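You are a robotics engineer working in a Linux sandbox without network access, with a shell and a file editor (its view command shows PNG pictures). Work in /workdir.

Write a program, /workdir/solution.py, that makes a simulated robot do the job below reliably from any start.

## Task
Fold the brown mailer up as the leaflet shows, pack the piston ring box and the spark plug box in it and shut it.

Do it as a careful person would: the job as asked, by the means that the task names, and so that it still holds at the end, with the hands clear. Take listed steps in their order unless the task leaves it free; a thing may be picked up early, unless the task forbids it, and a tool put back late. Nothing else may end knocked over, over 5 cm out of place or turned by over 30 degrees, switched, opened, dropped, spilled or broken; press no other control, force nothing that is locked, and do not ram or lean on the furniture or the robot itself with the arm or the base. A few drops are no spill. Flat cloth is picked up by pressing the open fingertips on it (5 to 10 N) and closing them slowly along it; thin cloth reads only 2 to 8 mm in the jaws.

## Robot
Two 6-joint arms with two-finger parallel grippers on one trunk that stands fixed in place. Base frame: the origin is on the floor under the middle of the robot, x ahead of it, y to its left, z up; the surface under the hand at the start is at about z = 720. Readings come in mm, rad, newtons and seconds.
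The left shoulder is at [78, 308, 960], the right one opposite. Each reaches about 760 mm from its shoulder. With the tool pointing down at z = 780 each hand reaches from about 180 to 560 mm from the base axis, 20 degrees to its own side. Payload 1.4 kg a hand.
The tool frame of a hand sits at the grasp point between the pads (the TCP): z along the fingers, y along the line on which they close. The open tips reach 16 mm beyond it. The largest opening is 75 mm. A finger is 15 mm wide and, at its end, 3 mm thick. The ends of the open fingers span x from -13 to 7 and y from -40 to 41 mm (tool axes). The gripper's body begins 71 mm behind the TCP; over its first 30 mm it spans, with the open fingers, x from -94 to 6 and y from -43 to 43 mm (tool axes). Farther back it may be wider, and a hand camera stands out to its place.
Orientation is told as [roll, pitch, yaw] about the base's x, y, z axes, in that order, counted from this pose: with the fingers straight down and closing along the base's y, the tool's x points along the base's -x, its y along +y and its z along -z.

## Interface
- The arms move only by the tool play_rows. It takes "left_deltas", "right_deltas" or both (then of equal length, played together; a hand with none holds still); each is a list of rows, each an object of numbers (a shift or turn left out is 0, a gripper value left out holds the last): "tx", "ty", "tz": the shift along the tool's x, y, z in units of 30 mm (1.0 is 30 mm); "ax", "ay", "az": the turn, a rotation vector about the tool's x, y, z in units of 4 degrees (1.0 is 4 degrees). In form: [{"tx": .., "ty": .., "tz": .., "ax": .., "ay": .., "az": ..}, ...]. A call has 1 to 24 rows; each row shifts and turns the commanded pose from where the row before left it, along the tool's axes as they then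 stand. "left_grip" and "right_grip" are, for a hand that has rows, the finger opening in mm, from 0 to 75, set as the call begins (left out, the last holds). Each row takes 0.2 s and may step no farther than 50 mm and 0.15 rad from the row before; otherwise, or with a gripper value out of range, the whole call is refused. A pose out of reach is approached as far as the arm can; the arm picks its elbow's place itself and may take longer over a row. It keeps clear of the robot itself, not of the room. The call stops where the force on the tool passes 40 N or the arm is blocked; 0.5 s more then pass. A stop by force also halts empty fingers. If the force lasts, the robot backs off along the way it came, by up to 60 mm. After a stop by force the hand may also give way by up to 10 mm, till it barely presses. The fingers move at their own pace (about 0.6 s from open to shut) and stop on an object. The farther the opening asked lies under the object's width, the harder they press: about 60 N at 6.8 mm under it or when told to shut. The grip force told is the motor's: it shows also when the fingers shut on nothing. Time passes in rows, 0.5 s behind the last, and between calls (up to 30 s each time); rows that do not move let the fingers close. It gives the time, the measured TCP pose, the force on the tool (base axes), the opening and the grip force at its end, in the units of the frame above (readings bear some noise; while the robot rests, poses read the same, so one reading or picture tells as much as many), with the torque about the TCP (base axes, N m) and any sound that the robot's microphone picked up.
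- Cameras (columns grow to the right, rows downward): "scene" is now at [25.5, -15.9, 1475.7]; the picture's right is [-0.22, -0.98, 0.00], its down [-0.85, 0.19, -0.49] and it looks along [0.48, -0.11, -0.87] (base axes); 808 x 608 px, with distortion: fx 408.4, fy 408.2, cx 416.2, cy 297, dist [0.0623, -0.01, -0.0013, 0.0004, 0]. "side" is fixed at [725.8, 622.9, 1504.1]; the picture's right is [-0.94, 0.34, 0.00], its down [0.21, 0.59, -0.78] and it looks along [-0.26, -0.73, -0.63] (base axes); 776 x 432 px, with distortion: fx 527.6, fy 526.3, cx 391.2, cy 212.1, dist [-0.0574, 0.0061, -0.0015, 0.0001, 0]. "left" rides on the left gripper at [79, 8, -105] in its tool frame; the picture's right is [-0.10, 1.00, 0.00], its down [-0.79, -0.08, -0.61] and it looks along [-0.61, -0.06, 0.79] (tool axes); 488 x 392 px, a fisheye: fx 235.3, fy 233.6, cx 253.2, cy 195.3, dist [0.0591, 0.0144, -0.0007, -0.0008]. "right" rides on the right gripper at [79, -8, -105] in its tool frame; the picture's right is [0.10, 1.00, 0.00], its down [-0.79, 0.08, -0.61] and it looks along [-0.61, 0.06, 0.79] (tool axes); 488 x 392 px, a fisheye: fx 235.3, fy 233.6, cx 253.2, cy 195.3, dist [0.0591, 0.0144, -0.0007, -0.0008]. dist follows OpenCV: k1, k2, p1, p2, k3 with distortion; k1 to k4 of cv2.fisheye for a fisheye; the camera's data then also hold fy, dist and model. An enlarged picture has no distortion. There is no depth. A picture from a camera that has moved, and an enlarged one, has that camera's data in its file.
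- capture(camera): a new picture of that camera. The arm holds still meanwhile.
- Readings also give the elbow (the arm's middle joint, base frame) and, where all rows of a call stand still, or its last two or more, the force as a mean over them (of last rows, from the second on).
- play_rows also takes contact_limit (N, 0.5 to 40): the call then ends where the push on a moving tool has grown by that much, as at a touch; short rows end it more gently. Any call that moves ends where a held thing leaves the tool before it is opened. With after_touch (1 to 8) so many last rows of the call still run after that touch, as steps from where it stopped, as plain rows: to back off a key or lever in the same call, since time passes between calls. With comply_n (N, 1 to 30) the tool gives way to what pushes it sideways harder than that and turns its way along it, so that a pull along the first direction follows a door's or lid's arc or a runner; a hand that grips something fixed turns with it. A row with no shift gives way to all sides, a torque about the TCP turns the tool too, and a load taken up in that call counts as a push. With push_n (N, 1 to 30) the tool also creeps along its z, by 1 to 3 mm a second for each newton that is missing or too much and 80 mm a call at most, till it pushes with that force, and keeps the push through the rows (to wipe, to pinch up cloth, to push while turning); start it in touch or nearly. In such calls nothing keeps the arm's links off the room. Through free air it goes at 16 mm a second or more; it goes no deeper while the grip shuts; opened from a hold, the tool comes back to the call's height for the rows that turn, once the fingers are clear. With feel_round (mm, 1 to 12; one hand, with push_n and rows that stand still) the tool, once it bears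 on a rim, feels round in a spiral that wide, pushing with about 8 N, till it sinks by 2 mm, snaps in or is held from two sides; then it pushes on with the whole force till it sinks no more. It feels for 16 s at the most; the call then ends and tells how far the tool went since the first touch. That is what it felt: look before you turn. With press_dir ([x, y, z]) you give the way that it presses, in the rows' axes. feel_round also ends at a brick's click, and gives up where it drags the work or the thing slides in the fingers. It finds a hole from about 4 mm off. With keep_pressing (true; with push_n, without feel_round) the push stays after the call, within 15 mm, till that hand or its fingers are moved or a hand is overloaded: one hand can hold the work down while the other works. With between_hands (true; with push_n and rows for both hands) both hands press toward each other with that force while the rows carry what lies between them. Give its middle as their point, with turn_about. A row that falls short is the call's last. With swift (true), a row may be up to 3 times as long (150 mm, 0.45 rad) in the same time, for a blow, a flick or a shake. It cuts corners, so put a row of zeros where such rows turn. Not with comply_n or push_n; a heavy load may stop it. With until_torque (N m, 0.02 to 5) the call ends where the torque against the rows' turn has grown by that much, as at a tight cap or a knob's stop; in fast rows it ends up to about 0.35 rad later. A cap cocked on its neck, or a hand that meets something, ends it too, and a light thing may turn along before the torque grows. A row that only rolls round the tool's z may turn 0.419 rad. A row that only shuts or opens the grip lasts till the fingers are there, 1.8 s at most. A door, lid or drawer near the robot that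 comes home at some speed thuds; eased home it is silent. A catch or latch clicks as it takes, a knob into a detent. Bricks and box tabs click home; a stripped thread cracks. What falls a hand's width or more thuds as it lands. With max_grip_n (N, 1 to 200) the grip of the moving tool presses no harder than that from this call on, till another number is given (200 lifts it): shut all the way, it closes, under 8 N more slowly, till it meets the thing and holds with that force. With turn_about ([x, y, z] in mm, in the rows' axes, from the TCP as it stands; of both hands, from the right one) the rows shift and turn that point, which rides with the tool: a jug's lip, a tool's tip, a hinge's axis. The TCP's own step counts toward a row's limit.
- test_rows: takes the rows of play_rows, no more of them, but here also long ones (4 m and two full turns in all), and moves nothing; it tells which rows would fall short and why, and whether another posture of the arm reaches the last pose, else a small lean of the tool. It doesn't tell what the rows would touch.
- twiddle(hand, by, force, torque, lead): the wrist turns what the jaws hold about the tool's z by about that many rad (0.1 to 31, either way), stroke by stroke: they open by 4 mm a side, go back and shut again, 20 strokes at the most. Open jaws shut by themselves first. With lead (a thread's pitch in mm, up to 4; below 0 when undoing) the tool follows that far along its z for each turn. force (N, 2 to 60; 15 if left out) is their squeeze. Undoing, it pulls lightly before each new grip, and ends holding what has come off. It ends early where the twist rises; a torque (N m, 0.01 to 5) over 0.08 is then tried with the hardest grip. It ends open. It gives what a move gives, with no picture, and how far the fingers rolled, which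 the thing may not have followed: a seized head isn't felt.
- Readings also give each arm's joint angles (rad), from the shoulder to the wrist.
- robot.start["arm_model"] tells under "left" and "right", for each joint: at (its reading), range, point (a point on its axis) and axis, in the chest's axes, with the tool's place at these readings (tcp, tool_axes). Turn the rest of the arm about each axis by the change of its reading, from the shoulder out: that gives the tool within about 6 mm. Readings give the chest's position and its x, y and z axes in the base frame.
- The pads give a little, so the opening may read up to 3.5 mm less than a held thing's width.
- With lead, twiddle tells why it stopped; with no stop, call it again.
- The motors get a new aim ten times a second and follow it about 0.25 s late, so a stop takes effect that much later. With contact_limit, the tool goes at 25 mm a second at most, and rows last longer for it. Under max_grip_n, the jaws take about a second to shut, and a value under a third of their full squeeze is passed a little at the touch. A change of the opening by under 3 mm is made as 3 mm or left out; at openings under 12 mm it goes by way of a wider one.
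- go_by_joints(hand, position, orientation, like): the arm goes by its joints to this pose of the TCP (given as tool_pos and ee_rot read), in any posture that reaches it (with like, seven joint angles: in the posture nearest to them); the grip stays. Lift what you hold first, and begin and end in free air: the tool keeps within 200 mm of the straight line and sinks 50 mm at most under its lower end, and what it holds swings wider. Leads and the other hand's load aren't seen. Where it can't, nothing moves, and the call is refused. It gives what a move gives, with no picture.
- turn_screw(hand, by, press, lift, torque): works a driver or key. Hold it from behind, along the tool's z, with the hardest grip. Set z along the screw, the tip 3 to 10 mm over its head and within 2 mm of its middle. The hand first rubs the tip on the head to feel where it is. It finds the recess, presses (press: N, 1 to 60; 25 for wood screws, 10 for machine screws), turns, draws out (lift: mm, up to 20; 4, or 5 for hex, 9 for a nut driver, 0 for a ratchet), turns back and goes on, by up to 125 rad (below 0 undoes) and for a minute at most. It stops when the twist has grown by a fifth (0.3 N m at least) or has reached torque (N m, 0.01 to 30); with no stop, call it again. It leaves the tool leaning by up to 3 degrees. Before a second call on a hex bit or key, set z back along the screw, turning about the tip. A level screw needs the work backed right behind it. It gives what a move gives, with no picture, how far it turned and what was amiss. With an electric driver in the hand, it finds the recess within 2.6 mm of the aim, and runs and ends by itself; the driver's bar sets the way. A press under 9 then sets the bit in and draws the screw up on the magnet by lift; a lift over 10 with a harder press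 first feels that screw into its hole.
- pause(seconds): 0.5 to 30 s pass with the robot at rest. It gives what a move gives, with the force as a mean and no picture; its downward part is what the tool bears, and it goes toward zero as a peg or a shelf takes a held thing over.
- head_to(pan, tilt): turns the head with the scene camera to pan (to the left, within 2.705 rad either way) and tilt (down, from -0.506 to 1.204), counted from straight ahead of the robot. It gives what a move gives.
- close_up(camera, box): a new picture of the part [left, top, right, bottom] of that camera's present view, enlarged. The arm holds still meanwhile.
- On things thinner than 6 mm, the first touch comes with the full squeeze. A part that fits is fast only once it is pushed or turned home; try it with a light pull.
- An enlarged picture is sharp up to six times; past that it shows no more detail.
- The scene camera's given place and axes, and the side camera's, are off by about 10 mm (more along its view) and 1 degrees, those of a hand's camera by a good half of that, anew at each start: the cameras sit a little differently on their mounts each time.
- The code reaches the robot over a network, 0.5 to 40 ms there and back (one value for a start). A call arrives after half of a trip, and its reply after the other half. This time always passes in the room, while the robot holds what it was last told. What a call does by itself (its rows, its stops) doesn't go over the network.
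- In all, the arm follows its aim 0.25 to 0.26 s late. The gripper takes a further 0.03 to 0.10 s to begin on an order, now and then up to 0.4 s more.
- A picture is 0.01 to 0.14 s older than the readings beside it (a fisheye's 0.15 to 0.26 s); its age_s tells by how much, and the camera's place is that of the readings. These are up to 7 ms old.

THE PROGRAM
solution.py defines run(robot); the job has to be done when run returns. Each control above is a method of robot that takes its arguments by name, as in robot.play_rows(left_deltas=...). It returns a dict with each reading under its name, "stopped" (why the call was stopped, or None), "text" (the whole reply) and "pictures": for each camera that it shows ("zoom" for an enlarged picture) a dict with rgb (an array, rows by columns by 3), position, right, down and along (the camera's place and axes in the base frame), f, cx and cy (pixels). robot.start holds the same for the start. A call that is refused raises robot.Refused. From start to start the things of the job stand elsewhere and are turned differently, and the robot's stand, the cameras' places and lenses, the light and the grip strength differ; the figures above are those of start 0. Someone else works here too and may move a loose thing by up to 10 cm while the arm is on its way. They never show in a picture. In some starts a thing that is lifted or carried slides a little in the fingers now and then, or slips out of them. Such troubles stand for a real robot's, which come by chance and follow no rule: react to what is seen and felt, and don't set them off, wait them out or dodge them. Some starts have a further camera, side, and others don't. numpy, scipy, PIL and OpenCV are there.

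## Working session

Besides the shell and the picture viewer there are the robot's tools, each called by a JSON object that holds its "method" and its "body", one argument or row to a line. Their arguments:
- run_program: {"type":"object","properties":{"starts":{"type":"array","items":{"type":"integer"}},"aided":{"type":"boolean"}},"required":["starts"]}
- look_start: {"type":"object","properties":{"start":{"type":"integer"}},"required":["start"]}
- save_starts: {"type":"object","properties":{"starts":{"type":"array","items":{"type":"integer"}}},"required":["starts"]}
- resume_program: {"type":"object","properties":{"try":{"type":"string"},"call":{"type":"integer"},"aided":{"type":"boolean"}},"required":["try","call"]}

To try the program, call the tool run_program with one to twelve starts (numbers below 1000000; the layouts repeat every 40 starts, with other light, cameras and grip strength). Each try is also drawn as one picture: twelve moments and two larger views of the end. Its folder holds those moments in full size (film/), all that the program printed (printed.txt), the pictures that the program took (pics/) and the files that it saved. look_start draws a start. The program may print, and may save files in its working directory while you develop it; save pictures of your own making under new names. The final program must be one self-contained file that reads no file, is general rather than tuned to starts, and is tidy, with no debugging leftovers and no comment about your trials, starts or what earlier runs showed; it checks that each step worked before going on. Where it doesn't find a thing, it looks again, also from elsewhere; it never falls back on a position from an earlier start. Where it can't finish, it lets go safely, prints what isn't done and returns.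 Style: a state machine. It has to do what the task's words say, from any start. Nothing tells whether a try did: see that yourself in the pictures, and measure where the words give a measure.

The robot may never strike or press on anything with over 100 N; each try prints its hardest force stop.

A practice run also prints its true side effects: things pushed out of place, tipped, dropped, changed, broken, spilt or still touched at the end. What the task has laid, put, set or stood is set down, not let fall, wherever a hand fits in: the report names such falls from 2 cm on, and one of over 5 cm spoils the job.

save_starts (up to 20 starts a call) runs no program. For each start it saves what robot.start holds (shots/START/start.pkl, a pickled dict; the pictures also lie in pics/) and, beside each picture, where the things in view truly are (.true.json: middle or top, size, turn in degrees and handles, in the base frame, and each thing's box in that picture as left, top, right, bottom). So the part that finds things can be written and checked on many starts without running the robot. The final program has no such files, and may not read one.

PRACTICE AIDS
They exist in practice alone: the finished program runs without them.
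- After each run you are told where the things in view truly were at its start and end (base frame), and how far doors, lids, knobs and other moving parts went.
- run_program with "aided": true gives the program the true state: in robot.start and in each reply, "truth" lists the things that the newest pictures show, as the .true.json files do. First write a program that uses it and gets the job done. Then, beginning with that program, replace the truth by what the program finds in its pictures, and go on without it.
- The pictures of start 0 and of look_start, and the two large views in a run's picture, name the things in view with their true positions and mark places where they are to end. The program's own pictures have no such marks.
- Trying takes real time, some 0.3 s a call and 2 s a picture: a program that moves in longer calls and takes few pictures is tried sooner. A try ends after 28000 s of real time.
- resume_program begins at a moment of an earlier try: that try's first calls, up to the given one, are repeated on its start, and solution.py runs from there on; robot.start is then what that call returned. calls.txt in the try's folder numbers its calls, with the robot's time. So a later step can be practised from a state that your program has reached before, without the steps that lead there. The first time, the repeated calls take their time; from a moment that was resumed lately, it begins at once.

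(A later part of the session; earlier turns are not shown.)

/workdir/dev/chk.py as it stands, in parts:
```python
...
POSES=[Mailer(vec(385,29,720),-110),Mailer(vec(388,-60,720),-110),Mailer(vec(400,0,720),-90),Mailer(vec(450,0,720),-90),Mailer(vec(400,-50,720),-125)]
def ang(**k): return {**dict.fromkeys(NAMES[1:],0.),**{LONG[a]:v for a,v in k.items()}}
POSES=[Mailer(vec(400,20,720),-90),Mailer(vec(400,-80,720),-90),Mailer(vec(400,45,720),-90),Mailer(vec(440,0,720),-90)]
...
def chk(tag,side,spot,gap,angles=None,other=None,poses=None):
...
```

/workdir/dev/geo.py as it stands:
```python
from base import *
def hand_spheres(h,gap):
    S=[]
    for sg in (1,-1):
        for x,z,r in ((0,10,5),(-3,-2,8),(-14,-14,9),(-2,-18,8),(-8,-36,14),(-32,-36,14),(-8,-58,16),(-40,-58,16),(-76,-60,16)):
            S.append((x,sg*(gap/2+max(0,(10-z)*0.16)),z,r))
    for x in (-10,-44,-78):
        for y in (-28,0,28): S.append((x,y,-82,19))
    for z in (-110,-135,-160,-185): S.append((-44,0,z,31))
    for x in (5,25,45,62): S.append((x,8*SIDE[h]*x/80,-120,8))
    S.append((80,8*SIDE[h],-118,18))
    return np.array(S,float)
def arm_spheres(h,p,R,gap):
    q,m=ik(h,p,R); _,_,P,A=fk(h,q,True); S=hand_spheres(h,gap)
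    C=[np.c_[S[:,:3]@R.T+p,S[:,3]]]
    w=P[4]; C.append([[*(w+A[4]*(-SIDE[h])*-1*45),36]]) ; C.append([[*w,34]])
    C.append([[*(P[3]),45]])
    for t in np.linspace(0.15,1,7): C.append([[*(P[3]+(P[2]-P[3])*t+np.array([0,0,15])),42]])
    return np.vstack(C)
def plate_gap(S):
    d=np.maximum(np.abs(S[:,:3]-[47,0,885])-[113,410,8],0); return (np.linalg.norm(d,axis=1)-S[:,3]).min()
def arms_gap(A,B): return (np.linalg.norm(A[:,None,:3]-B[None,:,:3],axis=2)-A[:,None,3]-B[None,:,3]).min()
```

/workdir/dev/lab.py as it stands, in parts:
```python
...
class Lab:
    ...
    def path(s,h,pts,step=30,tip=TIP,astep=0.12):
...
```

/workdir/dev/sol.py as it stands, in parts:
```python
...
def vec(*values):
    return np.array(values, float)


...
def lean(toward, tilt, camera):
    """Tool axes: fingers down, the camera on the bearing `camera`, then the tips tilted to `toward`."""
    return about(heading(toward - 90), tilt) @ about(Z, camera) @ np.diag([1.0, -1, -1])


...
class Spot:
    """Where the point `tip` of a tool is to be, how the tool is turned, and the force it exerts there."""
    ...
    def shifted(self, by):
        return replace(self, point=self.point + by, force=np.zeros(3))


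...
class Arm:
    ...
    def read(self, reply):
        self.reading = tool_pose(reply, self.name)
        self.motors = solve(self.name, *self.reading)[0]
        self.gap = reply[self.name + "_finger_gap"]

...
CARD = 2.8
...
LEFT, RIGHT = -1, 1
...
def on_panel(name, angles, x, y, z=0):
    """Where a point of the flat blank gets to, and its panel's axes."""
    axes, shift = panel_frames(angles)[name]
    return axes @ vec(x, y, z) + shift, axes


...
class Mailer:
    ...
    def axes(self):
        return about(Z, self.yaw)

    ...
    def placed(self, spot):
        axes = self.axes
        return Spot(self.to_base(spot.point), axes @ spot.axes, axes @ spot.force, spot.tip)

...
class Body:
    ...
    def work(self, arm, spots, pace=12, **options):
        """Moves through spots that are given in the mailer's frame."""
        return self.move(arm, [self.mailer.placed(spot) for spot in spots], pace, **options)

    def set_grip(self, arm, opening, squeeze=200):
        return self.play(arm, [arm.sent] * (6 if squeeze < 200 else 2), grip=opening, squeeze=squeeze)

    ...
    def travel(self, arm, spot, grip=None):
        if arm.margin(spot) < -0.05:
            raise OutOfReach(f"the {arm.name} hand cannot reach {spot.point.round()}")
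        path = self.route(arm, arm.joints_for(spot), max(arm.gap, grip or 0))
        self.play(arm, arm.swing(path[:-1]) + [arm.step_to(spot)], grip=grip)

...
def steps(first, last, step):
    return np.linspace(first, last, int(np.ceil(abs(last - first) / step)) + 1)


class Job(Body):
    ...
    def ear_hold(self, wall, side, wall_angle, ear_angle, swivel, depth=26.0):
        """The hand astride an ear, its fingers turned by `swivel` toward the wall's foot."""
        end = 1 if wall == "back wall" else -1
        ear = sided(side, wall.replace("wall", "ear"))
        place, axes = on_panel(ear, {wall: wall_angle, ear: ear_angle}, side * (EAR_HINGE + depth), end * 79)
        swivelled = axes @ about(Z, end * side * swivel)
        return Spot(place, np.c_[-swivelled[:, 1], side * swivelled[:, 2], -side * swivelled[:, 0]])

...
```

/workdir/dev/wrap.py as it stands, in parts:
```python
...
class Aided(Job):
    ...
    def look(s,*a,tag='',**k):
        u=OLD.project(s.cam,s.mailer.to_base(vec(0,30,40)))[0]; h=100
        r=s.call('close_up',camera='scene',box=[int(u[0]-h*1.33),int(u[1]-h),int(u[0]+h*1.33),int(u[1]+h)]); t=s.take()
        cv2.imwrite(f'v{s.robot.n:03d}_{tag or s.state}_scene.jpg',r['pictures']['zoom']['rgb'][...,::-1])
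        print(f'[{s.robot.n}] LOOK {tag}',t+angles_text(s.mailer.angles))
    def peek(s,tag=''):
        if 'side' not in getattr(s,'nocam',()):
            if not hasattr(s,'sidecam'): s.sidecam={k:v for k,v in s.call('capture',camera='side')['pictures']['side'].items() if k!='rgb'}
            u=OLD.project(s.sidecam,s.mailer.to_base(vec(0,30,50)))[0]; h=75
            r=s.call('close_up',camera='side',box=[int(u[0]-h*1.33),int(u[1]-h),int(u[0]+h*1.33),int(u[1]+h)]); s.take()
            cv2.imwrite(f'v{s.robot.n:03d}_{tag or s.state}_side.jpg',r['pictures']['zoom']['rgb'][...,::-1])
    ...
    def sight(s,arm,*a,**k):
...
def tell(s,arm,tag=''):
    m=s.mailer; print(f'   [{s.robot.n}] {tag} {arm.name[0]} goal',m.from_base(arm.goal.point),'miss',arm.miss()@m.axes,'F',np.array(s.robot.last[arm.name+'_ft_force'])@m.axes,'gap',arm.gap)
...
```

```bash
cd /workdir; cat dev/wrap.py dev/build.py dev/exp.py dev/chk.py dev/see.py dev/addstate.py dev/ld.py; cat /tmp/hold.py
```

```text
import sys,os,pickle,glob,time,types,json
sys.path.insert(0,'/workdir/dev')
import lab as OLD
np.set_printoptions(precision=1,suppress=True,linewidth=200)
LONG={v:k for k,v in OLD.SHORT.items()}
class Tap:
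    "counts calls, keeps truth, saves pictures with their context"
    def __init__(s,robot,n=0): s.r=robot; s.start=robot.start; s.n=n; s.fresh={}; s.job=None; s.last=robot.start
    def __getattr__(s,name):
        def f(**kw):
            s.n+=1; r=getattr(s.r,name)(**kw)
            for l in r['text'].split('\n'):
                if any(w in l for w in('sound','heard','out of reach','click','thud')): print(f'   [{s.n}] TEXT',l[:200])
            if r.get('stopped'): print(f'   [{s.n}] STOP',r['stopped'])
            if 'left_tool_pos' in r: s.last=r
            if name=='play_rows' and s.job:
              for a in [a for a in s.job.arms.values() if a.name+'_deltas' in kw]:
                a.read(r); A=s.job.mailer.axes if s.job.mailer else np.eye(3); o=s.job.mailer.centre if s.job.mailer else 0
                with open('log.txt','a') as fh: print(f"[{s.n}] {a.name[0]} n{len(kw[a.name+'_deltas'])} goal",(a.goal.point-o)@A,'ff',a.goal.force@A,'miss',a.miss()@A,'rot',np.degrees(turn_vector(a.goal.axes@a.spot().axes.T))@A,'F',np.array(r[a.name+'_ft_force'])@A,'g',a.gap,'| lead',np.degrees(a.lead),'lack',np.degrees(a.wanted-a.joints()),file=fh)
            if r.get('pictures') and name in('capture','close_up'):
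                s.fresh={t['name']:t for t in r.get('truth',[])}
                for k,c in r['pictures'].items():
                    j=s.job; c=dict(c); c['rgb']=cv2.imencode('.png',c['rgb'])[1]
                    with open('data.pkl','ab') as fh: pickle.dump(dict(n=s.n,name=name,kw=kw,pic=c,truth=s.fresh,state=j.state,job=freeze(j)),fh)
            return r
        return f
class P(pickle.Pickler):
    def persistent_id(s,o):
        if isinstance(o,Tap): return 'tap'
        if isinstance(o,type) and globals().get(o.__name__) is o and o.__module__==Tap.__module__: return 'C'+o.__name__
def freeze(o):
    import io,copyreg
    def enc(x,memo):
        if id(x) in memo: return memo[id(x)]
        if isinstance(x,Tap): return None
        if type(x).__module__==Tap.__module__:
            d=memo[id(x)]={'__class':type(x).__name__}; d.update({k:enc(v,memo) for k,v in vars(x).items()}); return d
        if type(x) is dict: return {k:enc(v,memo) for k,v in x.items()}
        if type(x) in(list,tuple): return type(x)(enc(v,memo) for v in x)
        return x
    return pickle.dumps(enc(o,{}))
def thaw(b):
    def dec(x,memo):
        if id(x) in memo: return memo[id(x)]
        if type(x) is dict and '__class' in x:
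            o=memo[id(x)]=object.__new__(globals()[x['__class']]); o.__dict__.update({k:dec(v,memo) for k,v in x.items() if k!='__class'}); return o
        if type(x) is dict: return {k:dec(v,memo) for k,v in x.items()}
        if type(x) in(list,tuple): return type(x)(dec(v,memo) for v in x)
        return x
    return dec(pickle.loads(b),{})
def angles_text(A): return ' '.join(f"{OLD.SHORT[k]}={v:.0f}" for k,v in A.items() if abs(v)>1.5)
class Aided(Job):
    def take(s):
        T=s.robot.fresh; m=T.get('brown mailer')
        if m:
            if s.mailer is None: s.mailer=Mailer(None,0)
            s.mailer.centre=vec(*m['centre'][:2],720); s.mailer.yaw=m['yaw']
        for k in NAMES[1:]:
            if 'brown mailer '+k in T and s.mailer: s.mailer.angles[k]=T['brown mailer '+k]['now']
        for p in s.parcels:
            if p.name in T: p.centre=vec(*T[p.name]['centre']); p.yaw=T[p.name]['yaw']
        return f"box {m['centre'][0]:.0f},{m['centre'][1]:.0f},{m['centre'][2]-721:.0f} {m['yaw']:.0f} t{m['tilt']} | " if m else ''
    def survey(s):
        s.mount={a.name:OLD.fit_mount(OLD.into(s.robot.start['pictures'][a.name],*a.reading))[0] for a in s.arms.values()}
        for a in s.arms.values(): s.go_by_joints(a,rest_spot(a.name))
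        s.call('head_to',pan=-0.05,tilt=1.05); s.cam={k:v for k,v in s.call('capture',camera='scene')['pictures']['scene'].items() if k!='rgb'}; s.take()
        s.edge=(heading(-45),float(OPTS.get('e',170))/2**.5)
    def look(s,*a,tag='',**k):
        u=OLD.project(s.cam,s.mailer.to_base(vec(0,30,40)))[0]; h=100
        r=s.call('close_up',camera='scene',box=[int(u[0]-h*1.33),int(u[1]-h),int(u[0]+h*1.33),int(u[1]+h)]); t=s.take()
        cv2.imwrite(f'v{s.robot.n:03d}_{tag or s.state}_scene.jpg',r['pictures']['zoom']['rgb'][...,::-1])
        print(f'[{s.robot.n}] LOOK {tag}',t+angles_text(s.mailer.angles))
    def peek(s,tag=''):
        if 'side' not in getattr(s,'nocam',()):
            if not hasattr(s,'sidecam'): s.sidecam={k:v for k,v in s.call('capture',camera='side')['pictures']['side'].items() if k!='rgb'}
            u=OLD.project(s.sidecam,s.mailer.to_base(vec(0,30,50)))[0]; h=75
            r=s.call('close_up',camera='side',box=[int(u[0]-h*1.33),int(u[1]-h),int(u[0]+h*1.33),int(u[1]+h)]); s.take()
            cv2.imwrite(f'v{s.robot.n:03d}_{tag or s.state}_side.jpg',r['pictures']['zoom']['rgb'][...,::-1])
    def look_at_parcels(s,*a,**k): s.call('capture',camera='scene'); s.take()
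    def sight(s,arm,*a,**k):
        h=arm.name; cam=s.call('capture',camera=h)['pictures'][h]; t=s.take(); m=s.mailer; ang={OLD.SHORT[k]:v for k,v in m.angles.items()}
        c=OLD.into(cam,*arm.reading); c=OLD.moved(c,s.mount[h],c['position']); q=arm.joints(); pt,Rt=links(h,q)[:2]
        w=OLD.into(OLD.into(c,-Rt.T@pt,Rt.T),m.centre,m.axes); occ=np.zeros(cam['rgb'].shape[:2],np.uint8)
        for sg in (1,-1):
            Q=np.array([(6,0,16),(-6,0,16),(6,3,16),(6,24,-48),(6,0,-68),(-75,0,-60),(6,24,-68)])+[0,arm.gap/2,0]
            cv2.fillConvexPoly(occ,cv2.convexHull(OLD.project(c,Q*[1,sg,1]).astype(np.int32)),1)
        occ[315:]=1; occ=cv2.dilate(occ,np.ones((7,7),np.uint8)); o=s.other(arm)
        S=arm_balls(o.name,o.joints(),o.gap); C=m.from_base(S[:,:3]); v=C-w['position']; D=np.linalg.norm(v,axis=1)
        for u,r,ok in zip(OLD.project(w,C),(S[:,3]+5)/D*w['f'],v@w['along']>0.2*D):
            if ok: cv2.circle(occ,tuple(u.astype(int)),int(r),1,-1)
        first=not arm.offset.any()
        w1,info=OLD.fit_camera(w,ang,reach=(30,20,12,8,5,3,3) if first else (12,8,5,3,3),sig=(8,.06) if first else (3,.015),occ=occ)
        Rb=np.c_[w1['right'],w1['down'],w1['along']]@np.c_[c['right'],c['down'],c['along']].T; pb=w1['position']-Rb@c['position']; old=arm.spot(arm.goal.tip).point
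        if info['inl']>40: arm.offset=arm.offset+solve(h,m.to_base(pb),m.axes@Rb)[0]-q
        cv2.imwrite(f'v{s.robot.n:03d}_{s.state}_{h}.jpg',OLD.overlay(w1,ang))
        print(f'[{s.robot.n}] SIGHT',h[0],'corr',(arm.spot(arm.goal.tip).point-old)@m.axes,'inl',info['inl'],'/',info['n'])
def tell(s,arm,tag=''):
    m=s.mailer; print(f'   [{s.robot.n}] {tag} {arm.name[0]} goal',m.from_base(arm.goal.point),'miss',arm.miss()@m.axes,'F',np.array(s.robot.last[arm.name+'_ft_force'])@m.axes,'gap',arm.gap)
Job.tell=tell
exec(open('/workdir/dev/exp.py').read())
def run(robot):
    if OPTS['src']:
        src=glob.glob(f"/workdir/runs/{OPTS['src']}*")[0]; job=thaw(pickle.load(open(src+'/state.pkl','rb'))[OPTS['call']]); tap=job.robot=Tap(robot,OPTS['call'])
        if OPTS['state']: job.state=OPTS['state']
        if 'target' in OPTS: x,y,a=eval(OPTS['target']); job.target=Mailer(vec(x,y,720),a)
    else:
        tap=Tap(robot); job=(Aided if OPTS['mode']=='aid' else Job)(tap)
    tap.job=job; hist={}; step=type(job).step
    def logged(s):
        hist[tap.n]=freeze(s); pickle.dump(hist,open('state.pkl','wb'))
        if s.state==OPTS.get('stop'): print(f'== [{tap.n}] stop before',s.state); raise SystemExit
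        s.patience=3 if s.state in('park','drag') else int(OPTS.get('patience',0))
        print(f'== [{tap.n}]',s.state); return step(s)
    type(job).step=logged
    try: job.run()
    except SystemExit: pass
def tipcam(s,arm,tag,h=30):
    c=getattr(s,'handcam',{}).get(arm.name)
    if c is None:
        c=s.call('capture',camera=arm.name)['pictures'][arm.name]; c={k:v for k,v in OLD.into(c,*arm.reading).items() if k!='rgb'}; s.handcam={**getattr(s,'handcam',{}),arm.name:c}
    u=OLD.project(c,arm.goal.tip)[0]; r=s.call('close_up',camera=arm.name,box=[int(u[0]-h*1.25),int(u[1]-h),int(u[0]+h*1.25),int(u[1]+h)]); t=s.take()
    cv2.imwrite(f'v{s.robot.n:03d}_{tag}_tip.jpg',r['pictures']['zoom']['rgb'][...,::-1]); m=s.mailer
    print(f'[{s.robot.n}] {tag} at',m.from_base(arm.spot(arm.goal.tip).point),'ff',arm.goal.force@m.axes,'F',np.array(s.robot.last[arm.name+'_ft_force'])@m.axes,t,' '.join(f"{OLD.SHORT[k]}={v:.1f}" for k,v in m.angles.items() if abs(v)>.5))
Job.tipcam=tipcam
"""build.py [final | aid [TRY CALL [STATE]]] [-s STOPSTATE] : concatenates src into solution.py"""
import sys,glob,json
a=sys.argv[1:]; opts={}
while len(a)>1 and a[-2].startswith('--'): opts[a[-2][2:]]=a[-1]; a=a[:-2]
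code=''.join(open(f).read() for f in sorted(glob.glob('/workdir/src/p*.py')))
open('/workdir/dev/sol.py','w').write(code)
if a and a[0]!='final':
    opts.update(mode=a[0],src=a[1] if len(a)>1 else None,call=int(a[2]) if len(a)>2 else None,state=a[3] if len(a)>3 else None)
    code+=f"\nOPTS={opts!r}\n"+open('/workdir/dev/wrap.py').read()
if a: open('/workdir/solution.py','w').write(code)
def exp(self):
    arm,name=self.arms[LEFT],"left back ear"
    self.pinning=RIGHT
    def sp(a,f=1):
        p,E=on_panel(name,{name:a},-118,75); ax=lean(0,np.interp(a,[15,60,170],[45,35,10]),270); p=p-E[:,2]*3; p[2]=max(p[2],3)
        return Spot(p,ax,f*E[:,2]*(0.5+a/90))
    self.travel(arm,self.mailer.placed(sp(0,0).shifted(vec(-25,0,15))),grip=0); self.sight(arm)
    self.work(arm,[sp(0,0).shifted(vec(-20,0,0)),sp(5,0)],pace=6)
    def cycle(top,back,hold=0,n=1):
        for i in range(n):
            self.work(arm,[sp(a) for a in steps(back,top,12)],pace=9)
            if i==n-1:
                if hold: self.call('pause',seconds=30); self.call('pause',seconds=30)
                self.look(tag=f'at{top}'); self.tell(arm)
            self.work(arm,[sp(a,0) for a in steps(top,back,15)],pace=10)
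        self.look(tag='rest')
    cycle(90,15); cycle(90,20,n=4); cycle(90,20,hold=1); cycle(135,40); cycle(178,60)
    self.work(arm,[sp(a) for a in steps(60,178,12)]+[replace(sp(180),force=-12*Z)],pace=9); self.look(tag='pressed'); self.tell(arm)
    self.work(arm,[sp(a,0) for a in steps(180,60,15)],pace=10); self.look(tag='rest')
    return 'done'
Job.exp=exp
from ld import *
POSES=[Mailer(vec(385,29,720),-110),Mailer(vec(388,-60,720),-110),Mailer(vec(400,0,720),-90),Mailer(vec(450,0,720),-90),Mailer(vec(400,-50,720),-125)]
def ang(**k): return {**dict.fromkeys(NAMES[1:],0.),**{LONG[a]:v for a,v in k.items()}}
POSES=[Mailer(vec(400,20,720),-90),Mailer(vec(400,-80,720),-90),Mailer(vec(400,45,720),-90),Mailer(vec(440,0,720),-90)]
def balls_in(side,spot,gap,m):
    "true and commanded balls, margin"
    name='left' if side<0 else 'right'; s=m.placed(spot); q,mg=solve(name,s.tcp,s.axes); P,A=links(name,q)[2:]
    load=np.cross(A,(s.point-P)/1000)@s.force; qc=q+load*(FLEX+1/GAINS); mg=min(mg,(qc-LOW).min(),(HIGH-qc).min())
    lim=np.r_[qc-LOW,HIGH-qc]; return arm_balls(name,q,gap),arm_balls(name,qc,gap),mg,(lim.argmin()%6+1 if lim.min()<=mg+1e-9 else 'r')
def chk(tag,side,spot,gap,angles=None,other=None,poses=None):
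    out=[]; poses=poses or POSES
    for m in poses:
        b,c,mg,j=balls_in(side,spot,gap,m); t=f"{mg:5.2f}({j}) t{gap_to_trunk(c):4.0f}"
        if other: ob,oc,*_=balls_in(-side,*other,m); t+=f" o{gap_between(b,ob):4.0f}{gap_between(c,oc):4.0f}"
        out.append(t)
    m=replace(poses[0],angles=angles or ang()); b=balls_in(side,spot,gap,m)[0]
    g=m.gaps_to(np.delete(b,[0,9],0)); near=' '.join(f"{OLD.SHORT.get(k,k)}:{v:.0f}" for k,v in sorted(g.items(),key=lambda kv:kv[1])[:3])
    print(f"{tag:14s}",' | '.join(out),'||',near,'z',f"{(b[18:,2]-b[18:,3]).min()-720:.0f}")
def best_pin(side,work,states,gap=75,xs=range(-60,61,15),ys=range(-30,31,15),bonus=lambda x,y:0,top=4,tilts=(20,35,48),cap=30,cams=range(150,391,15)):
    WB=[[np.vstack(x) for x in zip(*[balls_in(-side,s,g,m)[:2] for s,g in work])] for m in POSES]; res=[]
    for cam,tilt,d in product(cams,tilts,(0,-45,45,-90,90)):
        if d and gap>10: continue
        ax=lean(cam+180+d,tilt,cam)
        for x,y in product(xs,ys):
            sp=Spot(vec(x,y,3),ax,-20*Z)
            b=balls_in(side,sp,gap,POSES[0])[0]; pg=min([99]+[v for a in states for k,v in replace(POSES[0],angles=a).gaps_to(b).items() if panel_frames(a)[k][0][2,2]<.99])
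            if pg<3: continue
            og=99; mg=9
            for m,w in zip(POSES,WB):
                b,c,g,_=balls_in(side,sp,gap,m); og=min(og,gap_between(b,w[0]),gap_between(c,w[1]),gap_to_trunk(c)); mg=min(mg,g)
            res.append((min(pg*2.5,og,mg*100,cap)+bonus(x,y)-tilt/100,(x,y),'cam',cam,'tilt',tilt,'d',d,'panel',round(pg),'arm',round(og),'reach',round(mg,2)))
    for r in sorted(res,reverse=True)[:top]: print('   ',round(r[0],1),*r[1:])
def part(i): return 'tip' if i<18 and i%9<4 else 'fing' if i<18 else 'body' if i<27 else 'motor' if i<31 else 'stalk' if i<35 else 'cam' if i==35 else ('j5','j5','wrist','knuckle')[i-36] if i<40 else 'fore'
def why(tag,side,spot,gap,work,angles,m=None):
    m=m or POSES[0]; b,c,mg,j=balls_in(side,spot,gap,m); out=[]
    for s,g in work:
        for mine,o,t in zip((b,c),balls_in(-side,s,g,m),'tc'):
            G=np.linalg.norm(mine[:,None,:3]-o[None,:,:3],axis=2)-mine[:,None,3]-o[None,:,3]; i,k=np.unravel_index(G.argmin(),G.shape); out.append((round(G.min()),t,part(i),part(k),len(out)//2))
    M=replace(m,angles=angles); P=sorted((round(v),OLD.SHORT[k],part(i)) for i in range(len(b)) for k,v in M.gaps_to(b[i:i+1]).items() if panel_frames(angles)[k][0][2,2]<.99)
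    print(tag,f'{mg:.2f}',min(out),P[:3],'z',round((b[18:,2]-b[18:,3]).min()-720))
def search_pin(side,work,states,gap,x0,lo,hi,bonus=lambda x:0,force=16,n=500):
    WB=[[np.vstack(x) for x in zip(*[balls_in(-side,s,g,m)[:2] for s,g in work])] for m in POSES]; rng=np.random.default_rng(0)
    up=[[k for k,f in panel_frames(a).items() if f[0][2,2]<.99] for a in states]
    def f(x):
        sp=Spot(vec(x[0],x[1],3),lean(x[2],x[3],x[4]),-force*Z); b=balls_in(side,sp,gap,POSES[0])[0]; pg=99; og=99; mg=9
        for a,u in zip(states,up):
            g=replace(POSES[0],angles=a).gaps_to(b); pg=min([pg]+[g[k]+5*(k in('lid','tuck flap') or 'wing' in k) for k in u])
        for m,w in zip(POSES,WB):
            b,c,g,_=balls_in(side,sp,gap,m); og=min(og,gap_between(b,w[0]),gap_between(c,w[1]),gap_to_trunk(c)); mg=min(mg,g)
        return min(pg*3,og,mg*100,40)+bonus(x),round(pg),round(og),round(mg,2)
    x=vec(*x0); best=f(x)
    for i in range(n):
        y=np.clip(x+rng.normal(size=5)*[6,4,15,5,15]*rng.choice([.3,1,2]),lo,hi); r=f(y)
        if r[0]>best[0]: x,best=y,r
    print('  x,y,toward,tilt,cam',x.round(),best)
import sys,glob,os; sys.path.insert(0,'/workdir/dev')
from mont import *
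run=sorted(glob.glob('/workdir/runs/*'))[-1] if sys.argv[1]=='last' else glob.glob(f'/workdir/runs/{sys.argv[1]}*')[0]
pat=sys.argv[2] if len(sys.argv)>2 else ''
F=[f for f in sorted(glob.glob(run+'/v*.jpg')) if any(p in os.path.basename(f) for p in pat.split(','))]
if len(sys.argv)>4: F=eval('F['+sys.argv[4]+']')
cols=int(sys.argv[3]) if len(sys.argv)>3 else 3
imgs=[cv2.imread(f) for f in F]
imgs=[cv2.resize(i,(640,int(640*i.shape[0]/i.shape[1])),interpolation=cv2.INTER_AREA) for i in imgs]
imgs=[(255*(i/255.)**0.7).astype(np.uint8) for i in imgs]
M=montage(imgs,cols,1,[os.path.basename(f)[1:-4] for f in F])
k=min(1,1600/M.shape[1],1300/M.shape[0])
cv2.imwrite('/workdir/view/a.png',cv2.resize(M,None,fx=k,fy=k,interpolation=cv2.INTER_AREA)); print(run,len(F))
import sys; sys.path.insert(0,'/workdir/dev')
from ld import *
run,n=sys.argv[1],int(sys.argv[2]); D=rundir(run); H=pickle.load(open(D+'/state.pkl','rb'))
for d in data(run):
    if d['n']==n: H[n]=freeze(d['job']); pickle.dump(H,open(D+'/state.pkl','wb')); print('ok',d['state'])
import sys,glob; sys.path.insert(0,'/workdir/dev')
OPTS={}
exec(open('/workdir/dev/sol.py').read()); exec(open('/workdir/dev/wrap.py').read().replace('def run(','def run_('))
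def rundir(r): return sorted(glob.glob('/workdir/runs/*'))[-1] if r=='last' else glob.glob(f'/workdir/runs/{r}*')[0]
def data(r):
    with open(rundir(r)+'/data.pkl','rb') as f:
        while True:
            try: d=pickle.load(f)
            except EOFError: return
            d['pic']['rgb']=cv2.imdecode(d['pic']['rgb'],1); d['job']=thaw(d['job']); yield d
import sys; sys.path.insert(0,'/workdir/dev')
from chk import *
def hold(end,side,beta,alpha,psi,d=26,r=30):
    wall='back wall' if end>0 else 'front wall'; ear=sided(side,wall[:-4]+'ear'); A={**ang(),wall:beta,ear:alpha}
    p,E=on_panel(ear,A,side*(82.4+d),end*(50.5+r)); c,s=np.cos(np.radians(psi)),np.sin(np.radians(psi))
    z=E@vec(-side*c,-end*s,0); x=E@vec(end*side*s,-c,0)
    return Spot(p,np.c_[x,np.cross(z,x),z],6*unit(np.cross(end*X,p-end*50.5*Y))),A
if __name__=='__main__':
  for end,side,P in ((1,LEFT,38),(1,RIGHT,38),(-1,LEFT,55),(-1,RIGHT,55)):
    print(end,side)
    for b in (0,20,40,60,80,107):
        a=np.interp(b,[0,45,95],[32,32,6]); psi=P*min(1,b/(90 if end>0 else 70))
        sp,A=hold(end,side,b,a,psi); chk(f'b{b} a{a:.0f} p{psi:.0f}',side,sp,3,A,poses=POSES[:3])
```

View /workdir/start0/pics/000_scene.png

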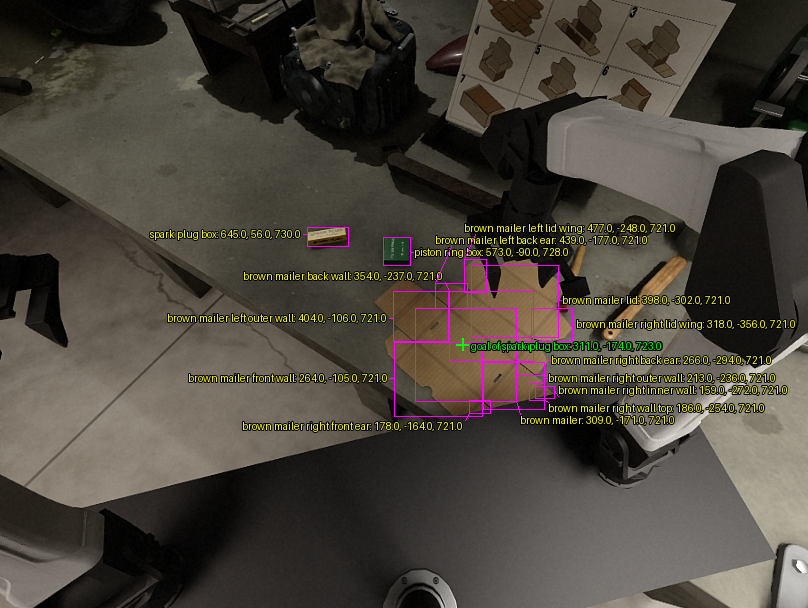

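```bash
cd /workdir; ls runs | tail -5; tail -22 runs/042_start5/printed.txt | cut -c1-220; tail -16 runs/042_start5/log.txt | cut -c1-200; tail -12 runs/042_start5/calls.txt | cut -c1-160; grep -n "SHORT" dev/lab.py | head -3
```

```text
039_start5
040_start5
041_start5
042_start5
043_start5
[97] LOOK  box 375,23,1 -98 t0 | 
== [97] back_wall
[100] SIGHT r corr [ 2.2  5.  -0.2] inl 194 / 212
   [102] pin r goal [10.  25.   2.8] miss [3.1 3.8 1. ] F [ 1.7 -1.4 16.9] gap 0.0
[104] SIGHT l corr [-0.7 -2.1  1. ] inl 226 / 244
   [111] lifted l goal [-116.6   75.    31.2] miss [ 1.2 -5.5  3.4] F [-3.7  0.9  1. ] gap 40.3
[112] LOOK lifted box 375,23,0 -98 t0 | lbe=40
[114] LOOK  box 375,23,0 -98 t0 | lbe=15
[116] SIGHT l corr [-3.6 -3.4 -0.7] inl 117 / 153
[119] before at [-136.6   79.1    4.2] ff [0. 0. 0.] F [-1.7 -1.   2.3] box 375,23,0 -98 t0 |  lbe=15.4
[124] astride at [-102.8   83.    17.4] ff [0. 0. 0.] F [-3.   3.3  1.4] box 375,23,0 -98 t0 |  lbe=15.4
[126] pinched at [-99.4  80.1  13.4] ff [0. 0. 0.] F [-0.8  0.9  0.8] box 375,23,0 -98 t0 |  lbe=30.1
   [127] steered l goal [-104.9   65.9   28.7] miss [-3.5  5.   4. ] F [0.5 4.  0. ] gap 2.7
[128] LOOK steered box 375,23,0 -98 t0 | B=29 lbe=30
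   [129] steered l goal [-107.3   52.3   30.8] miss [-1.1  7.8  3.7] F [-0.7 -1.2 -1.2] gap 2.5
[130] LOOK steered box 376,23,1 -99 t0 | B=66 lbe=17
   [131] steered l goal [-108.3   39.5   27.8] miss [-5.1  8.3 -9. ] F [-6.3  2.6  1.3] gap 2.5
[132] LOOK steered box 380,23,4 -101 t3 | B=102 lbe=9 lw=-8 ro=2
   [135] settled l goal [-108.9   31.8   27.8] miss [ -5.7   3.8 -11.1] F [-10.6   1.    1.8] gap 2.5
[136] LOOK settled box 382,22,5 -102 t3 | B=104 lbe=9 lw=-9 rbe=-2 ro=3
   [140] STOP stopped in row 1 (right hand): the force on the tool passed its limit at 40 N (the readings are from after the stop); the commanded pose is now the measured one
setback at back_wall: stopped in row 1 (right hand): the force on the tool passed its limit at 40 N (the readings are from after the stop); the commanded pose is now the measured one
[113] l n4 goal [-134.6   75.    31.2] ff [0. 0. 0.] miss [ 0.4 -0.7  2. ] rot [ 0.1 -0.3  0.2] F [ 0.3  2.3 -0.2] g 40.0 | lead [-0.4 -1.   0.8 -0.7 -0.1 -1. ] lack [-0.1 -0.5  0.5 -0.1 -0.2  0.2]
[115] l n12 goal [-150.   79.   22.] ff [0. 0. 0.] miss [ 0.9 -4.3  0.2] rot [-0.6 -0.1  0.1] F [ 0.5 -1.9  1.2] g 30.0 | lead [-0.4  1.  -0.8 -0.7 -0.5 -1. ] lack [ 0.  -0.8  1.9 -0.7 -0.   0.3]
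[117] l n2 goal [-136.    79.     4.5] ff [0. 0. 0.] miss [ 0.6 -0.1  0.3] rot [ 0.6  0.1 -0.3] F [-1.7 -1.   2.3] g 30.0 | lead [ 0.4  1.   0.8 -0.7 -0.5  1. ] lack [ 0.1 -0.4  0.5 -0.4  0.1 -0.4]
[120] l n5 goal [-104.9   79.    14.4] ff [0. 0. 0.] miss [ 1.4 -1.9 -2.1] rot [ 0.7  0.1 -0.4] F [-0.2 -4.9  3. ] g 30.0 | lead [-0.   1.  -0.8 -0.7 -0.4  0.2] lack [ 0.2 -0.4  1.2 -1.1  0.1 -0.4]
[121] l n1 goal [-104.9   79.    14.4] ff [0. 0. 0.] miss [ 2.3 -3.3 -1.3] rot [ 0.3  0.4 -0.5] F [-2.4  3.3  0.4] g 30.0 | lead [ 0.4 -1.   0.8 -1.8 -0.4 -1. ] lack [ 0.4 -0.6  1.4 -0.8  0.4 -0.2]
[122] l n1 goal [-104.9   79.    14.4] ff [0. 0. 0.] miss [ 1.5 -2.3 -1.9] rot [-0.7  0.5 -0.4] F [-3.2  1.6  1. ] g 30.0 | lead [ 0.8 -1.6  2.2 -2.7  0.5 -1.2] lack [ 0.3  0.4 -0.5  0.9  0.5 -0.1]
[123] l n1 goal [-104.9   79.    14.4] ff [0. 0. 0.] miss [-2.1 -4.  -3. ] rot [-0.6  0.   0.7] F [-3.   3.3  1.4] g 30.0 | lead [ 1.1  1.  -0.8  0.7  1.  -1.4] lack [-0.4 -0.6  2.2 -1.5  0.   0.6]
[125] l n6 goal [-104.9   79.    14.4] ff [0. 0. 0.] miss [-5.5 -1.1  1. ] rot [-0.2 -0.1  0.9] F [-0.8  0.9  0.8] g 2.4 | lead [ 1.1  1.  -0.8  0.7  1.  -1.4] lack [-0.8 -0.8  1.6 -0.8 -0.1  0.2]
[127] l n7 goal [-104.9   65.9   28.7] ff [ 0.  0. -2.] miss [-3.5  5.   4. ] rot [ 3.4  1.4 -1.4] F [0.5 4.  0. ] g 2.7 | lead [ 0.4 -1.   0.8 -0.7  0.5 -1. ] lack [ 0.  -1.4  0.3 -0.2  1.2 -2.6]
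[129] l n6 goal [-107.3   52.3   30.8] ff [ 0.  0. -2.] miss [-1.1  7.8  3.7] rot [ 3.8  1.7 -1.6] F [-0.7 -1.2 -1.2] g 2.5 | lead [ 0.4 -1.   0.8 -0.7  0.5 -1. ] lack [ 0.5 -1.2  0.  -0.8  1.6 -2.2]
[131] l n7 goal [-108.3   39.5   27.8] ff [ 0.  0. -2.] miss [-5.1  8.3 -9. ] rot [ 2.9  6.4 -0.3] F [-6.3  2.6  1.3] g 2.5 | lead [-0.4 -1.   0.8 -0.7 -0.4 -1. ] lack [ 1.6 -0.2 -0.3 -0.5  6.4 -2.4]
[133] l n1 goal [-108.9   31.8   27.8] ff [ 0.  0. -2.] miss [-4.5  9.2 -8.4] rot [2.7 6.2 0.1] F [-10.8  -1.2   0.6] g 2.5 | lead [ 1.2 -1.2 -0.8 -1.2  1.9 -3.4] lack [ 1.7 -0.2  0.  -1.8  6.2 -1.3]
[134] l n1 goal [-108.9   31.8   27.8] ff [ 0.  0. -2.] miss [-5.7  6.5 -9.5] rot [1.6 5.9 0.7] F [-11.   -0.1   0.1] g 2.5 | lead [ 1.6 -1.4 -0.8 -2.7  1.9 -4. ] lack [ 1.4 -0.2  0.1 -1.2  6.2 -0.7]
[135] l n1 goal [-108.9   31.8   27.8] ff [ 0.  0. -2.] miss [ -5.7   3.8 -11.1] rot [0.7 5.9 0.9] F [-10.6   1.    1.8] g 2.5 | lead [ 1.6 -1.6  0.8 -2.7  1.9 -4. ] lack [ 1.5 -0.2  0.2 -0.7  6.3 -0.
[139] l n4 goal [-108.2   47.1   29.9] ff [0. 0. 0.] miss [-3.2  7.7 -5.1] rot [ 3.1  5.3 -1.8] F [-1.9 -2.6  0.2] g 2.5 | lead [ 0.4  1.  -0.8  0.7  0.3 -1. ] lack [ 1.4 -0.7 -0.1 -1.4  5.  -1.4]
[140] l n2 goal [-108.2   47.1   29.9] ff [0. 0. 0.] miss [-0.2  5.5 -2.3] rot [ 2.8  3.7 -1.8] F [ 0.9 -0.2  1.2] g 22.5 | lead [ 0.4  1.  -0.8  0.7  0.3 -1. ] lack [ 1.2 -0.8  0.2 -1.3  3.5 -1.5]
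129 199.3 s play_rows
130 199.3 s close_up
131 201.2 s play_rows
132 201.2 s close_up
133 202.0 s play_rows
134 202.7 s play_rows
135 203.4 s play_rows
136 203.4 s close_up
137 203.5 s capture
138 203.5 s close_up
139 204.8 s play_rows
140 205.6 s play_rows
5:SHORT={'front wall':'F','back wall':'B','left front ear':'lfe','right front ear':'rfe','left back ear':'lbe','right back ear':'rbe','left outer wall':'lo','right outer wall':'ro','left wall top':'lt','right wall top':'rt','left inner wall':'li','right inner wall':'ri','lid':'lid','tuck flap':'tf','left lid wing':'lw','right lid wing':'rw'}
29:            if 'out of reach' in l: print('   SHORT',l); raise SystemExit
40:    def ang(s): return {v:s.T['brown mailer '+k]['now'] for k,v in SHORT.items() if 'brown mailer '+k in s.T}
```

```bash
cd /workdir; cat > /tmp/t1.py <<'E'
import sys; sys.path.insert(0,'/workdir/dev')
from chk import *
P=[Mailer(vec(382,22,720),-102)]+POSES[:2]
pin=(Spot(vec(170,0,3),lean(180,25,0),-20*Z),75)
chk('pin',RIGHT,*pin,poses=P)
for b in (35,42,54,70,90,110,130,150,176):
    r=np.interp(b,[90,176],[190,150])
    p=on_panel('back wall',{'back wall':b},-20,50.5+r,-4)[0]
    tilt=np.interp(b,[40,90],[20,5]); cam=np.interp(b,[90,150],[250,200])
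    chk(f'b{b}',LEFT,Spot(p,lean(60,tilt,cam)),0,ang(B=b+4),pin,poses=P)
E
cd dev; python3 /tmp/t1.py
```

```text
pin             0.70(3) t  75 |  0.84(6) t 133 |  0.53(6) t 138 || ri:9 rt:20 ro:26 z 72
b35            -0.32(r) t 163 o 153 177 | -0.28(r) t 170 o 170 192 | -0.59(r) t 153 o 177 212 || tf:6 lid:7 lw:34 z 172
b42            -0.28(r) t 168 o 149 176 | -0.25(r) t 174 o 167 189 | -0.56(r) t 157 o 180 212 || tf:5 lid:10 lw:37 z 191
b54            -0.25(r) t 174 o 142 171 | -0.24(r) t 180 o 162 186 | -0.56(r) t 163 o 183 204 || tf:4 lid:16 lw:42 z 218
b70            -0.17(r) t 180 o 136 166 | -0.18(r) t 185 o 152 183 | -0.52(r) t 167 o 182 192 || tf:-9 lid:27 lw:53 z 248
b90            -0.00(4) t 201 o 122 157 | -0.13(4) t 186 o 134 166 | -0.40(r) t 166 o 159 170 || tf:10 lid:45 lw:70 z 270
b110            0.37(4) t 193 o  89 119 |  0.32(r) t 192 o 104 122 | -0.10(r) t 156 o 108 118 || tf:14 lid:37 lw:65 z 251
b130            0.61(4) t 138 o  96 103 |  0.56(4) t 145 o  93  97 |  0.17(r) t 145 o  74  82 || tf:18 lid:30 lw:61 z 213
b150            0.84(4) t  86 o  74  97 |  0.78(4) t 100 o  71  80 |  0.39(r) t 100 o  66  63 || tf:21 lid:24 lw:57 z 163
b176            1.04(3) t  70 o  56  82 |  1.03(4) t  84 o  56  71 |  0.50(r) t  84 o  56  61 || lid:23 F:23 tf:23 z 93
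```

```bash
cd /workdir; cat > /tmp/t1.py <<'E'
import sys; sys.path.insert(0,'/workdir/dev')
from chk import *
P=[Mailer(vec(382,22,720),-102)]+POSES[:2]
pin=(Spot(vec(170,0,3),lean(180,25,0),-20*Z),75)
for b in (15,25,42,54,70,90,110,130,150,176):
    p=on_panel('back wall',{'back wall':b},-55,50.5+170,-4)[0]
    tilt=np.interp(b,[20,90,170],[55,68,25]); to=np.interp(b,[20,60,170],[22,15,0])
    chk(f'b{b}',LEFT,Spot(p,lean(to,tilt,np.interp(b,[120,170],[to+270,230]))),0,ang(B=b+4),pin,poses=P)
E
cd dev; python3 /tmp/t1.py
```

```text
b15            -0.05(r) t 150 o 234 272 |  0.19(r) t 193 o 235 270 |  0.09(r) t 173 o 235 255 || tf:-7 lid:1 lw:5 z 56
b25             0.00(r) t 172 o 228 270 |  0.25(r) t 205 o 228 268 |  0.15(r) t 187 o 228 254 || tf:-5 lid:6 lw:11 z 82
b42             0.12(r) t 200 o 211 246 |  0.38(r) t 223 o 211 251 |  0.30(r) t 209 o 211 243 || tf:-2 lid:10 lw:15 z 119
b54             0.23(r) t 216 o 201 232 |  0.52(r) t 235 o 201 238 |  0.44(r) t 224 o 201 235 || tf:0 lid:11 lw:17 z 140
b70             0.44(r) t 235 o 190 216 |  0.53(5) t 228 o 190 226 |  0.67(5) t 228 o 190 225 || tf:3 lid:13 lw:18 z 158
b90             0.37(5) t 194 o 184 206 |  0.46(5) t 177 o 184 218 |  0.62(5) t 177 o 184 209 || tf:7 lid:14 lw:19 z 163
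b110            0.55(5) t 150 o 180 208 |  0.62(5) t 135 o 180 212 |  0.76(5) t 135 o 180 199 || tf:10 lid:18 lw:23 z 173
b130            0.74(5) t 104 o 174 208 |  0.80(5) t  88 o 174 199 |  0.92(5) t  88 o 174 187 || tf:16 lid:22 lw:27 z 163
b150            0.90(3) t  69 o 176 202 |  0.81(3) t  50 o 176 192 |  1.01(3) t  50 o 176 180 || tf:20 lid:24 lw:29 z 138
b176            0.79(3) t  59 o 135 167 |  0.78(3) t  39 o 135 158 |  1.06(3) t  39 o 135 147 || tf:23 F:23 lid:24 z 80
```

```bash
cd /workdir; cat > dev/exp.py <<'E'
def exp(self):
    arm,wall,side=self.arms[LEFT],"back wall",LEFT
    self.pinning=RIGHT
    path=[self.ear_hold(wall,side,a,np.interp(a,[50,100],[12,3]),38*min(1,a/85)) for a in steps(100,52,8)]
    self.work(arm,path,pace=8); self.look(tag='back')
    self.set_grip(arm,22); self.work(arm,[path[-1].shifted(-45*path[-1].axes[:,2])]); self.look(tag='free')
    self.pin(RIGHT,Spot(vec(170,0,CARD),lean(180,25,0)),75,20)
    def sp(b,f=1):
        p,E=on_panel(wall,{wall:b},-52,50.5+172,-4)
        tilt=np.interp(b,[20,90,170],[55,68,25]); to=np.interp(b,[20,60,170],[22,15,0]); p[2]=max(p[2],6)
        return Spot(p,lean(to,tilt,np.interp(b,[120,170],[to+270,230])),f*E[:,2])
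    b0=self.mailer.angles[wall]+0.6*self.mailer.angles['lid']-9
    self.travel(arm,self.mailer.placed(sp(b0,0).shifted(vec(-45,0,15))),grip=0); self.sight(arm)
    self.work(arm,[sp(b0,0)]); self.look(tag='entered'); b=b0
    for top in (90,105,120,135,155,180):
        self.work(arm,[sp(a) for a in steps(b,top,5)],pace=14); b=top; self.look(tag=f'at{top}'); self.tell(arm)
    self.peek()
    self.work(arm,[sp(a,0) for a in steps(180,70,8)],pace=20); self.look(tag='rest'); self.peek()
    return 'done'
Job.exp=exp
E
python3 dev/addstate.py 042 136; python3 dev/build.py aid 042_start5 136 exp
```

```text
ok back_wall
```

{"method": "resume_program", "body": {
  "try": "042_start5",
  "call": 136,
  "aided": true
}}

```text
start 5: the program crashed; ended at 208 s after 3 calls; force stops 0; side effects: spares mailer is still touched; picture: runs/044_start5/film.png
truly, at the start (base frame, mm): brown mailer middle [341.0, -71.0, 721.0], turned -121.0 degrees; piston ring box middle [530.0, 145.0, 728.0], turned -90.0 degrees; brown mailer inside top [344.0, -73.0, 723.0], turned -121.0 degrees; spark plug box middle [362.0, 154.0, 730.0], turned 167.0 degrees; brown mailer right back ear middle [353.0, -201.0, 721.0], turned to 0.0 degrees (shut 90.0, open 0.0); brown mailer right lid wing middle [426.0, -236.0, 721.0], turned to 0.0 degrees (shut 90.0, open 0.0); brown mailer back wall middle [409.0, -113.0, 721.0], turned to -0.0 degrees (shut 90.0, open 0.0); brown mailer lid middle [476.0, -154.0, 721.0], turned to -0.0 degrees (shut 90.0, open 0.0); brown mailer right outer wall middle [280.0, -170.0, 721.0], turned to -0.0 degrees (shut 90.0, open 0.0); brown mailer right wall top middle [263.0, -198.0, 721.0], turned to -0.0 degrees (shut 90.0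, open 0.0); brown mailer right inner wall middle [247.0, -225.0, 721.0], turned to -0.0 degrees (shut 90.0, open 0.0); brown mailer tuck flap middle [540.0, -193.0, 721.0], turned to -0.0 degrees (shut 90.0, open 0.0); lapping stick middle [350.0, -370.0, 729.0], turned -127.0 degrees; brown mailer left inner wall middle [435.0, 83.0, 721.0], turned to -0.0 degrees (shut 90.0, open 0.0); brown mailer left lid wing middle [526.0, -72.0, 721.0], turned to 0.0 degrees (shut 90.0, open 0.0); brown mailer left back ear middle [462.0, -23.0, 721.0], turned to 0.0 degrees (shut 90.0, open 0.0)
truly, at the end (base frame, mm): brown mailer middle [383.0, 22.0, 721.0], turned -103.0 degrees; piston ring box middle [602.0, 379.0, 728.0], turned 9.0 degrees; brown mailer inside top [387.0, 21.0, 723.0], turned -103.0 degrees; spark plug box middle [613.0, 285.0, 730.0], turned 175.0 degrees; brown mailer left back ear middle [468.0, 109.0, 746.0], turned to 12.9 degrees (shut 90.0, open 0.0); brown mailer back wall middle [450.0, 6.0, 745.0], turned to 50.8 degrees (shut 90.0, open 0.0); brown mailer left outer wall middle [408.0, 134.0, 722.0], turned to 0.0 degrees (shut 90.0, open 0.0); brown mailer left wall top middle [415.0, 166.0, 722.0], turned to -0.1 degrees (shut 90.0, open 0.0); brown mailer left inner wall middle [422.0, 198.0, 722.0], turned to 0.1 degrees (shut 90.0, open 0.0); brown mailer left lid wing middle [521.0, 89.0, 804.0], turned to -1.4 degrees (shut 90.0, open 0.0); brown mailer front wall middle [305.0, 39.0, 722.0], turned to 0.1 degrees (shut 90.0, open 0.0); brown mailer right outer wall middle [357.0, -91.0, 722.0], turned to 0.9 degrees (shut 90.0, open 0.0); brown mailer right back ear middle [427.0, -95.0, 743.0], turned to -1.3 degrees (shut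 90.0, open 0.0); brown mailer lid middle [499.0, -4.0, 804.0], turned to -1.4 degrees (shut 90.0, open 0.0); brown mailer right front ear middle [283.0, -63.0, 722.0], turned to 1.4 degrees (shut 90.0, open 0.0); brown mailer right wall top middle [350.0, -123.0, 723.0], turned to 0.7 degrees (shut 90.0, open 0.0)
truly, parts that move: brown mailer right back ear turns from 90 (shut) to 0 (open) degrees: 0 at the start, -1.7 to 0 on the way, -1.3 at the end; brown mailer right lid wing turns from 90 (shut) to 0 (open) degrees: 0 at the start, 0 to 0 on the way, 0 at the end; brown mailer back wall turns from 90 (shut) to 0 (open) degrees: -0 at the start, -0 to 104.5 on the way, 50.8 at the end; brown mailer lid turns from 90 (shut) to 0 (open) degrees: -0 at the start, -1.4 to -0 on the way, -1.4 at the end; brown mailer right outer wall turns from 90 (shut) to 0 (open) degrees: -0 at the start, -0 to 3.1 on the way, 0.9 at the end; brown mailer right wall top turns from 90 (shut) to 0 (open) degrees: -0 at the start, -0 to 0.7 on the way, 0.7 at the end; brown mailer right inner wall turns from 90 (shut) to 0 (open) degrees: -0 at the start, -0 to -0 on the way, -0 at the end; brown mailer tuck flap turns from 90 (shut) to 0 (open) degrees: -0 at the start, -0 to -0 on the way, -0 at the end
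== [136] exp
[138] LOOK back box 383,22,0 -103 t0 | B=55 lbe=13
Traceback (most recent call last):
  File "solution.py", line 1025, in run
    try: job.run()
         ~~~~~~~^^
  File "solution.py", line 585, in run
    self.state, setbacks = self.step(), 0
                           ~~~~~~~~~^^
  File "solution.py", line 1023, in logged
    print(f'== [{tap.n}]',s.state); return step(s)
                                           ~~~~^^^
  File "solution.py", line 610, in step
    return getattr(self, self.state)()
           ~~~~~~~~~~~~~~~~~~~~~~~~~^^
  File "<string>", line 6, in exp
  File "solution.py", line 473, in work
    return self.move(arm, [self.mailer.placed(spot) for spot in spots], pace, **options)
           ~~~~~~~~~^^^^^^^^^^^^^^^^^^^^^^^^^^^^^^^^^^^^^^^^^^^^^^^^^^^^^^^^^^^^^^^^^^^^
  File "solution.py", line 469, in move
    return self.play(arm, arm.follow(spots, pace), **options)
                          ~~~~~~~~~~^^^^^^^^^^^^^
  File "solution.py", line 217, in follow
    commands.append(self.step_to(Spot(
                    ~~~~~~~~~~~~^^^^^^
  File "solution.py", line 200, in step_to
    raise OutOfReach(f"the {self.name} hand cannot reach {spot.point.round()}")
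<run_path>.OutOfReach: the left hand cannot reach [478. 143. 761.]
```

```bash
cd /workdir; python3 - <<'E'
s=open('dev/exp.py').read()
s=s.replace("self.work(arm,[path[-1].shifted(-45*path[-1].axes[:,2])])","self.work(arm,[self.ear_hold(wall,side,52,14,8,depth=62)])")
open('dev/exp.py','w').write(s)
E
python3 dev/build.py aid 042_start5 136 exp
```

```text
(no output)
```

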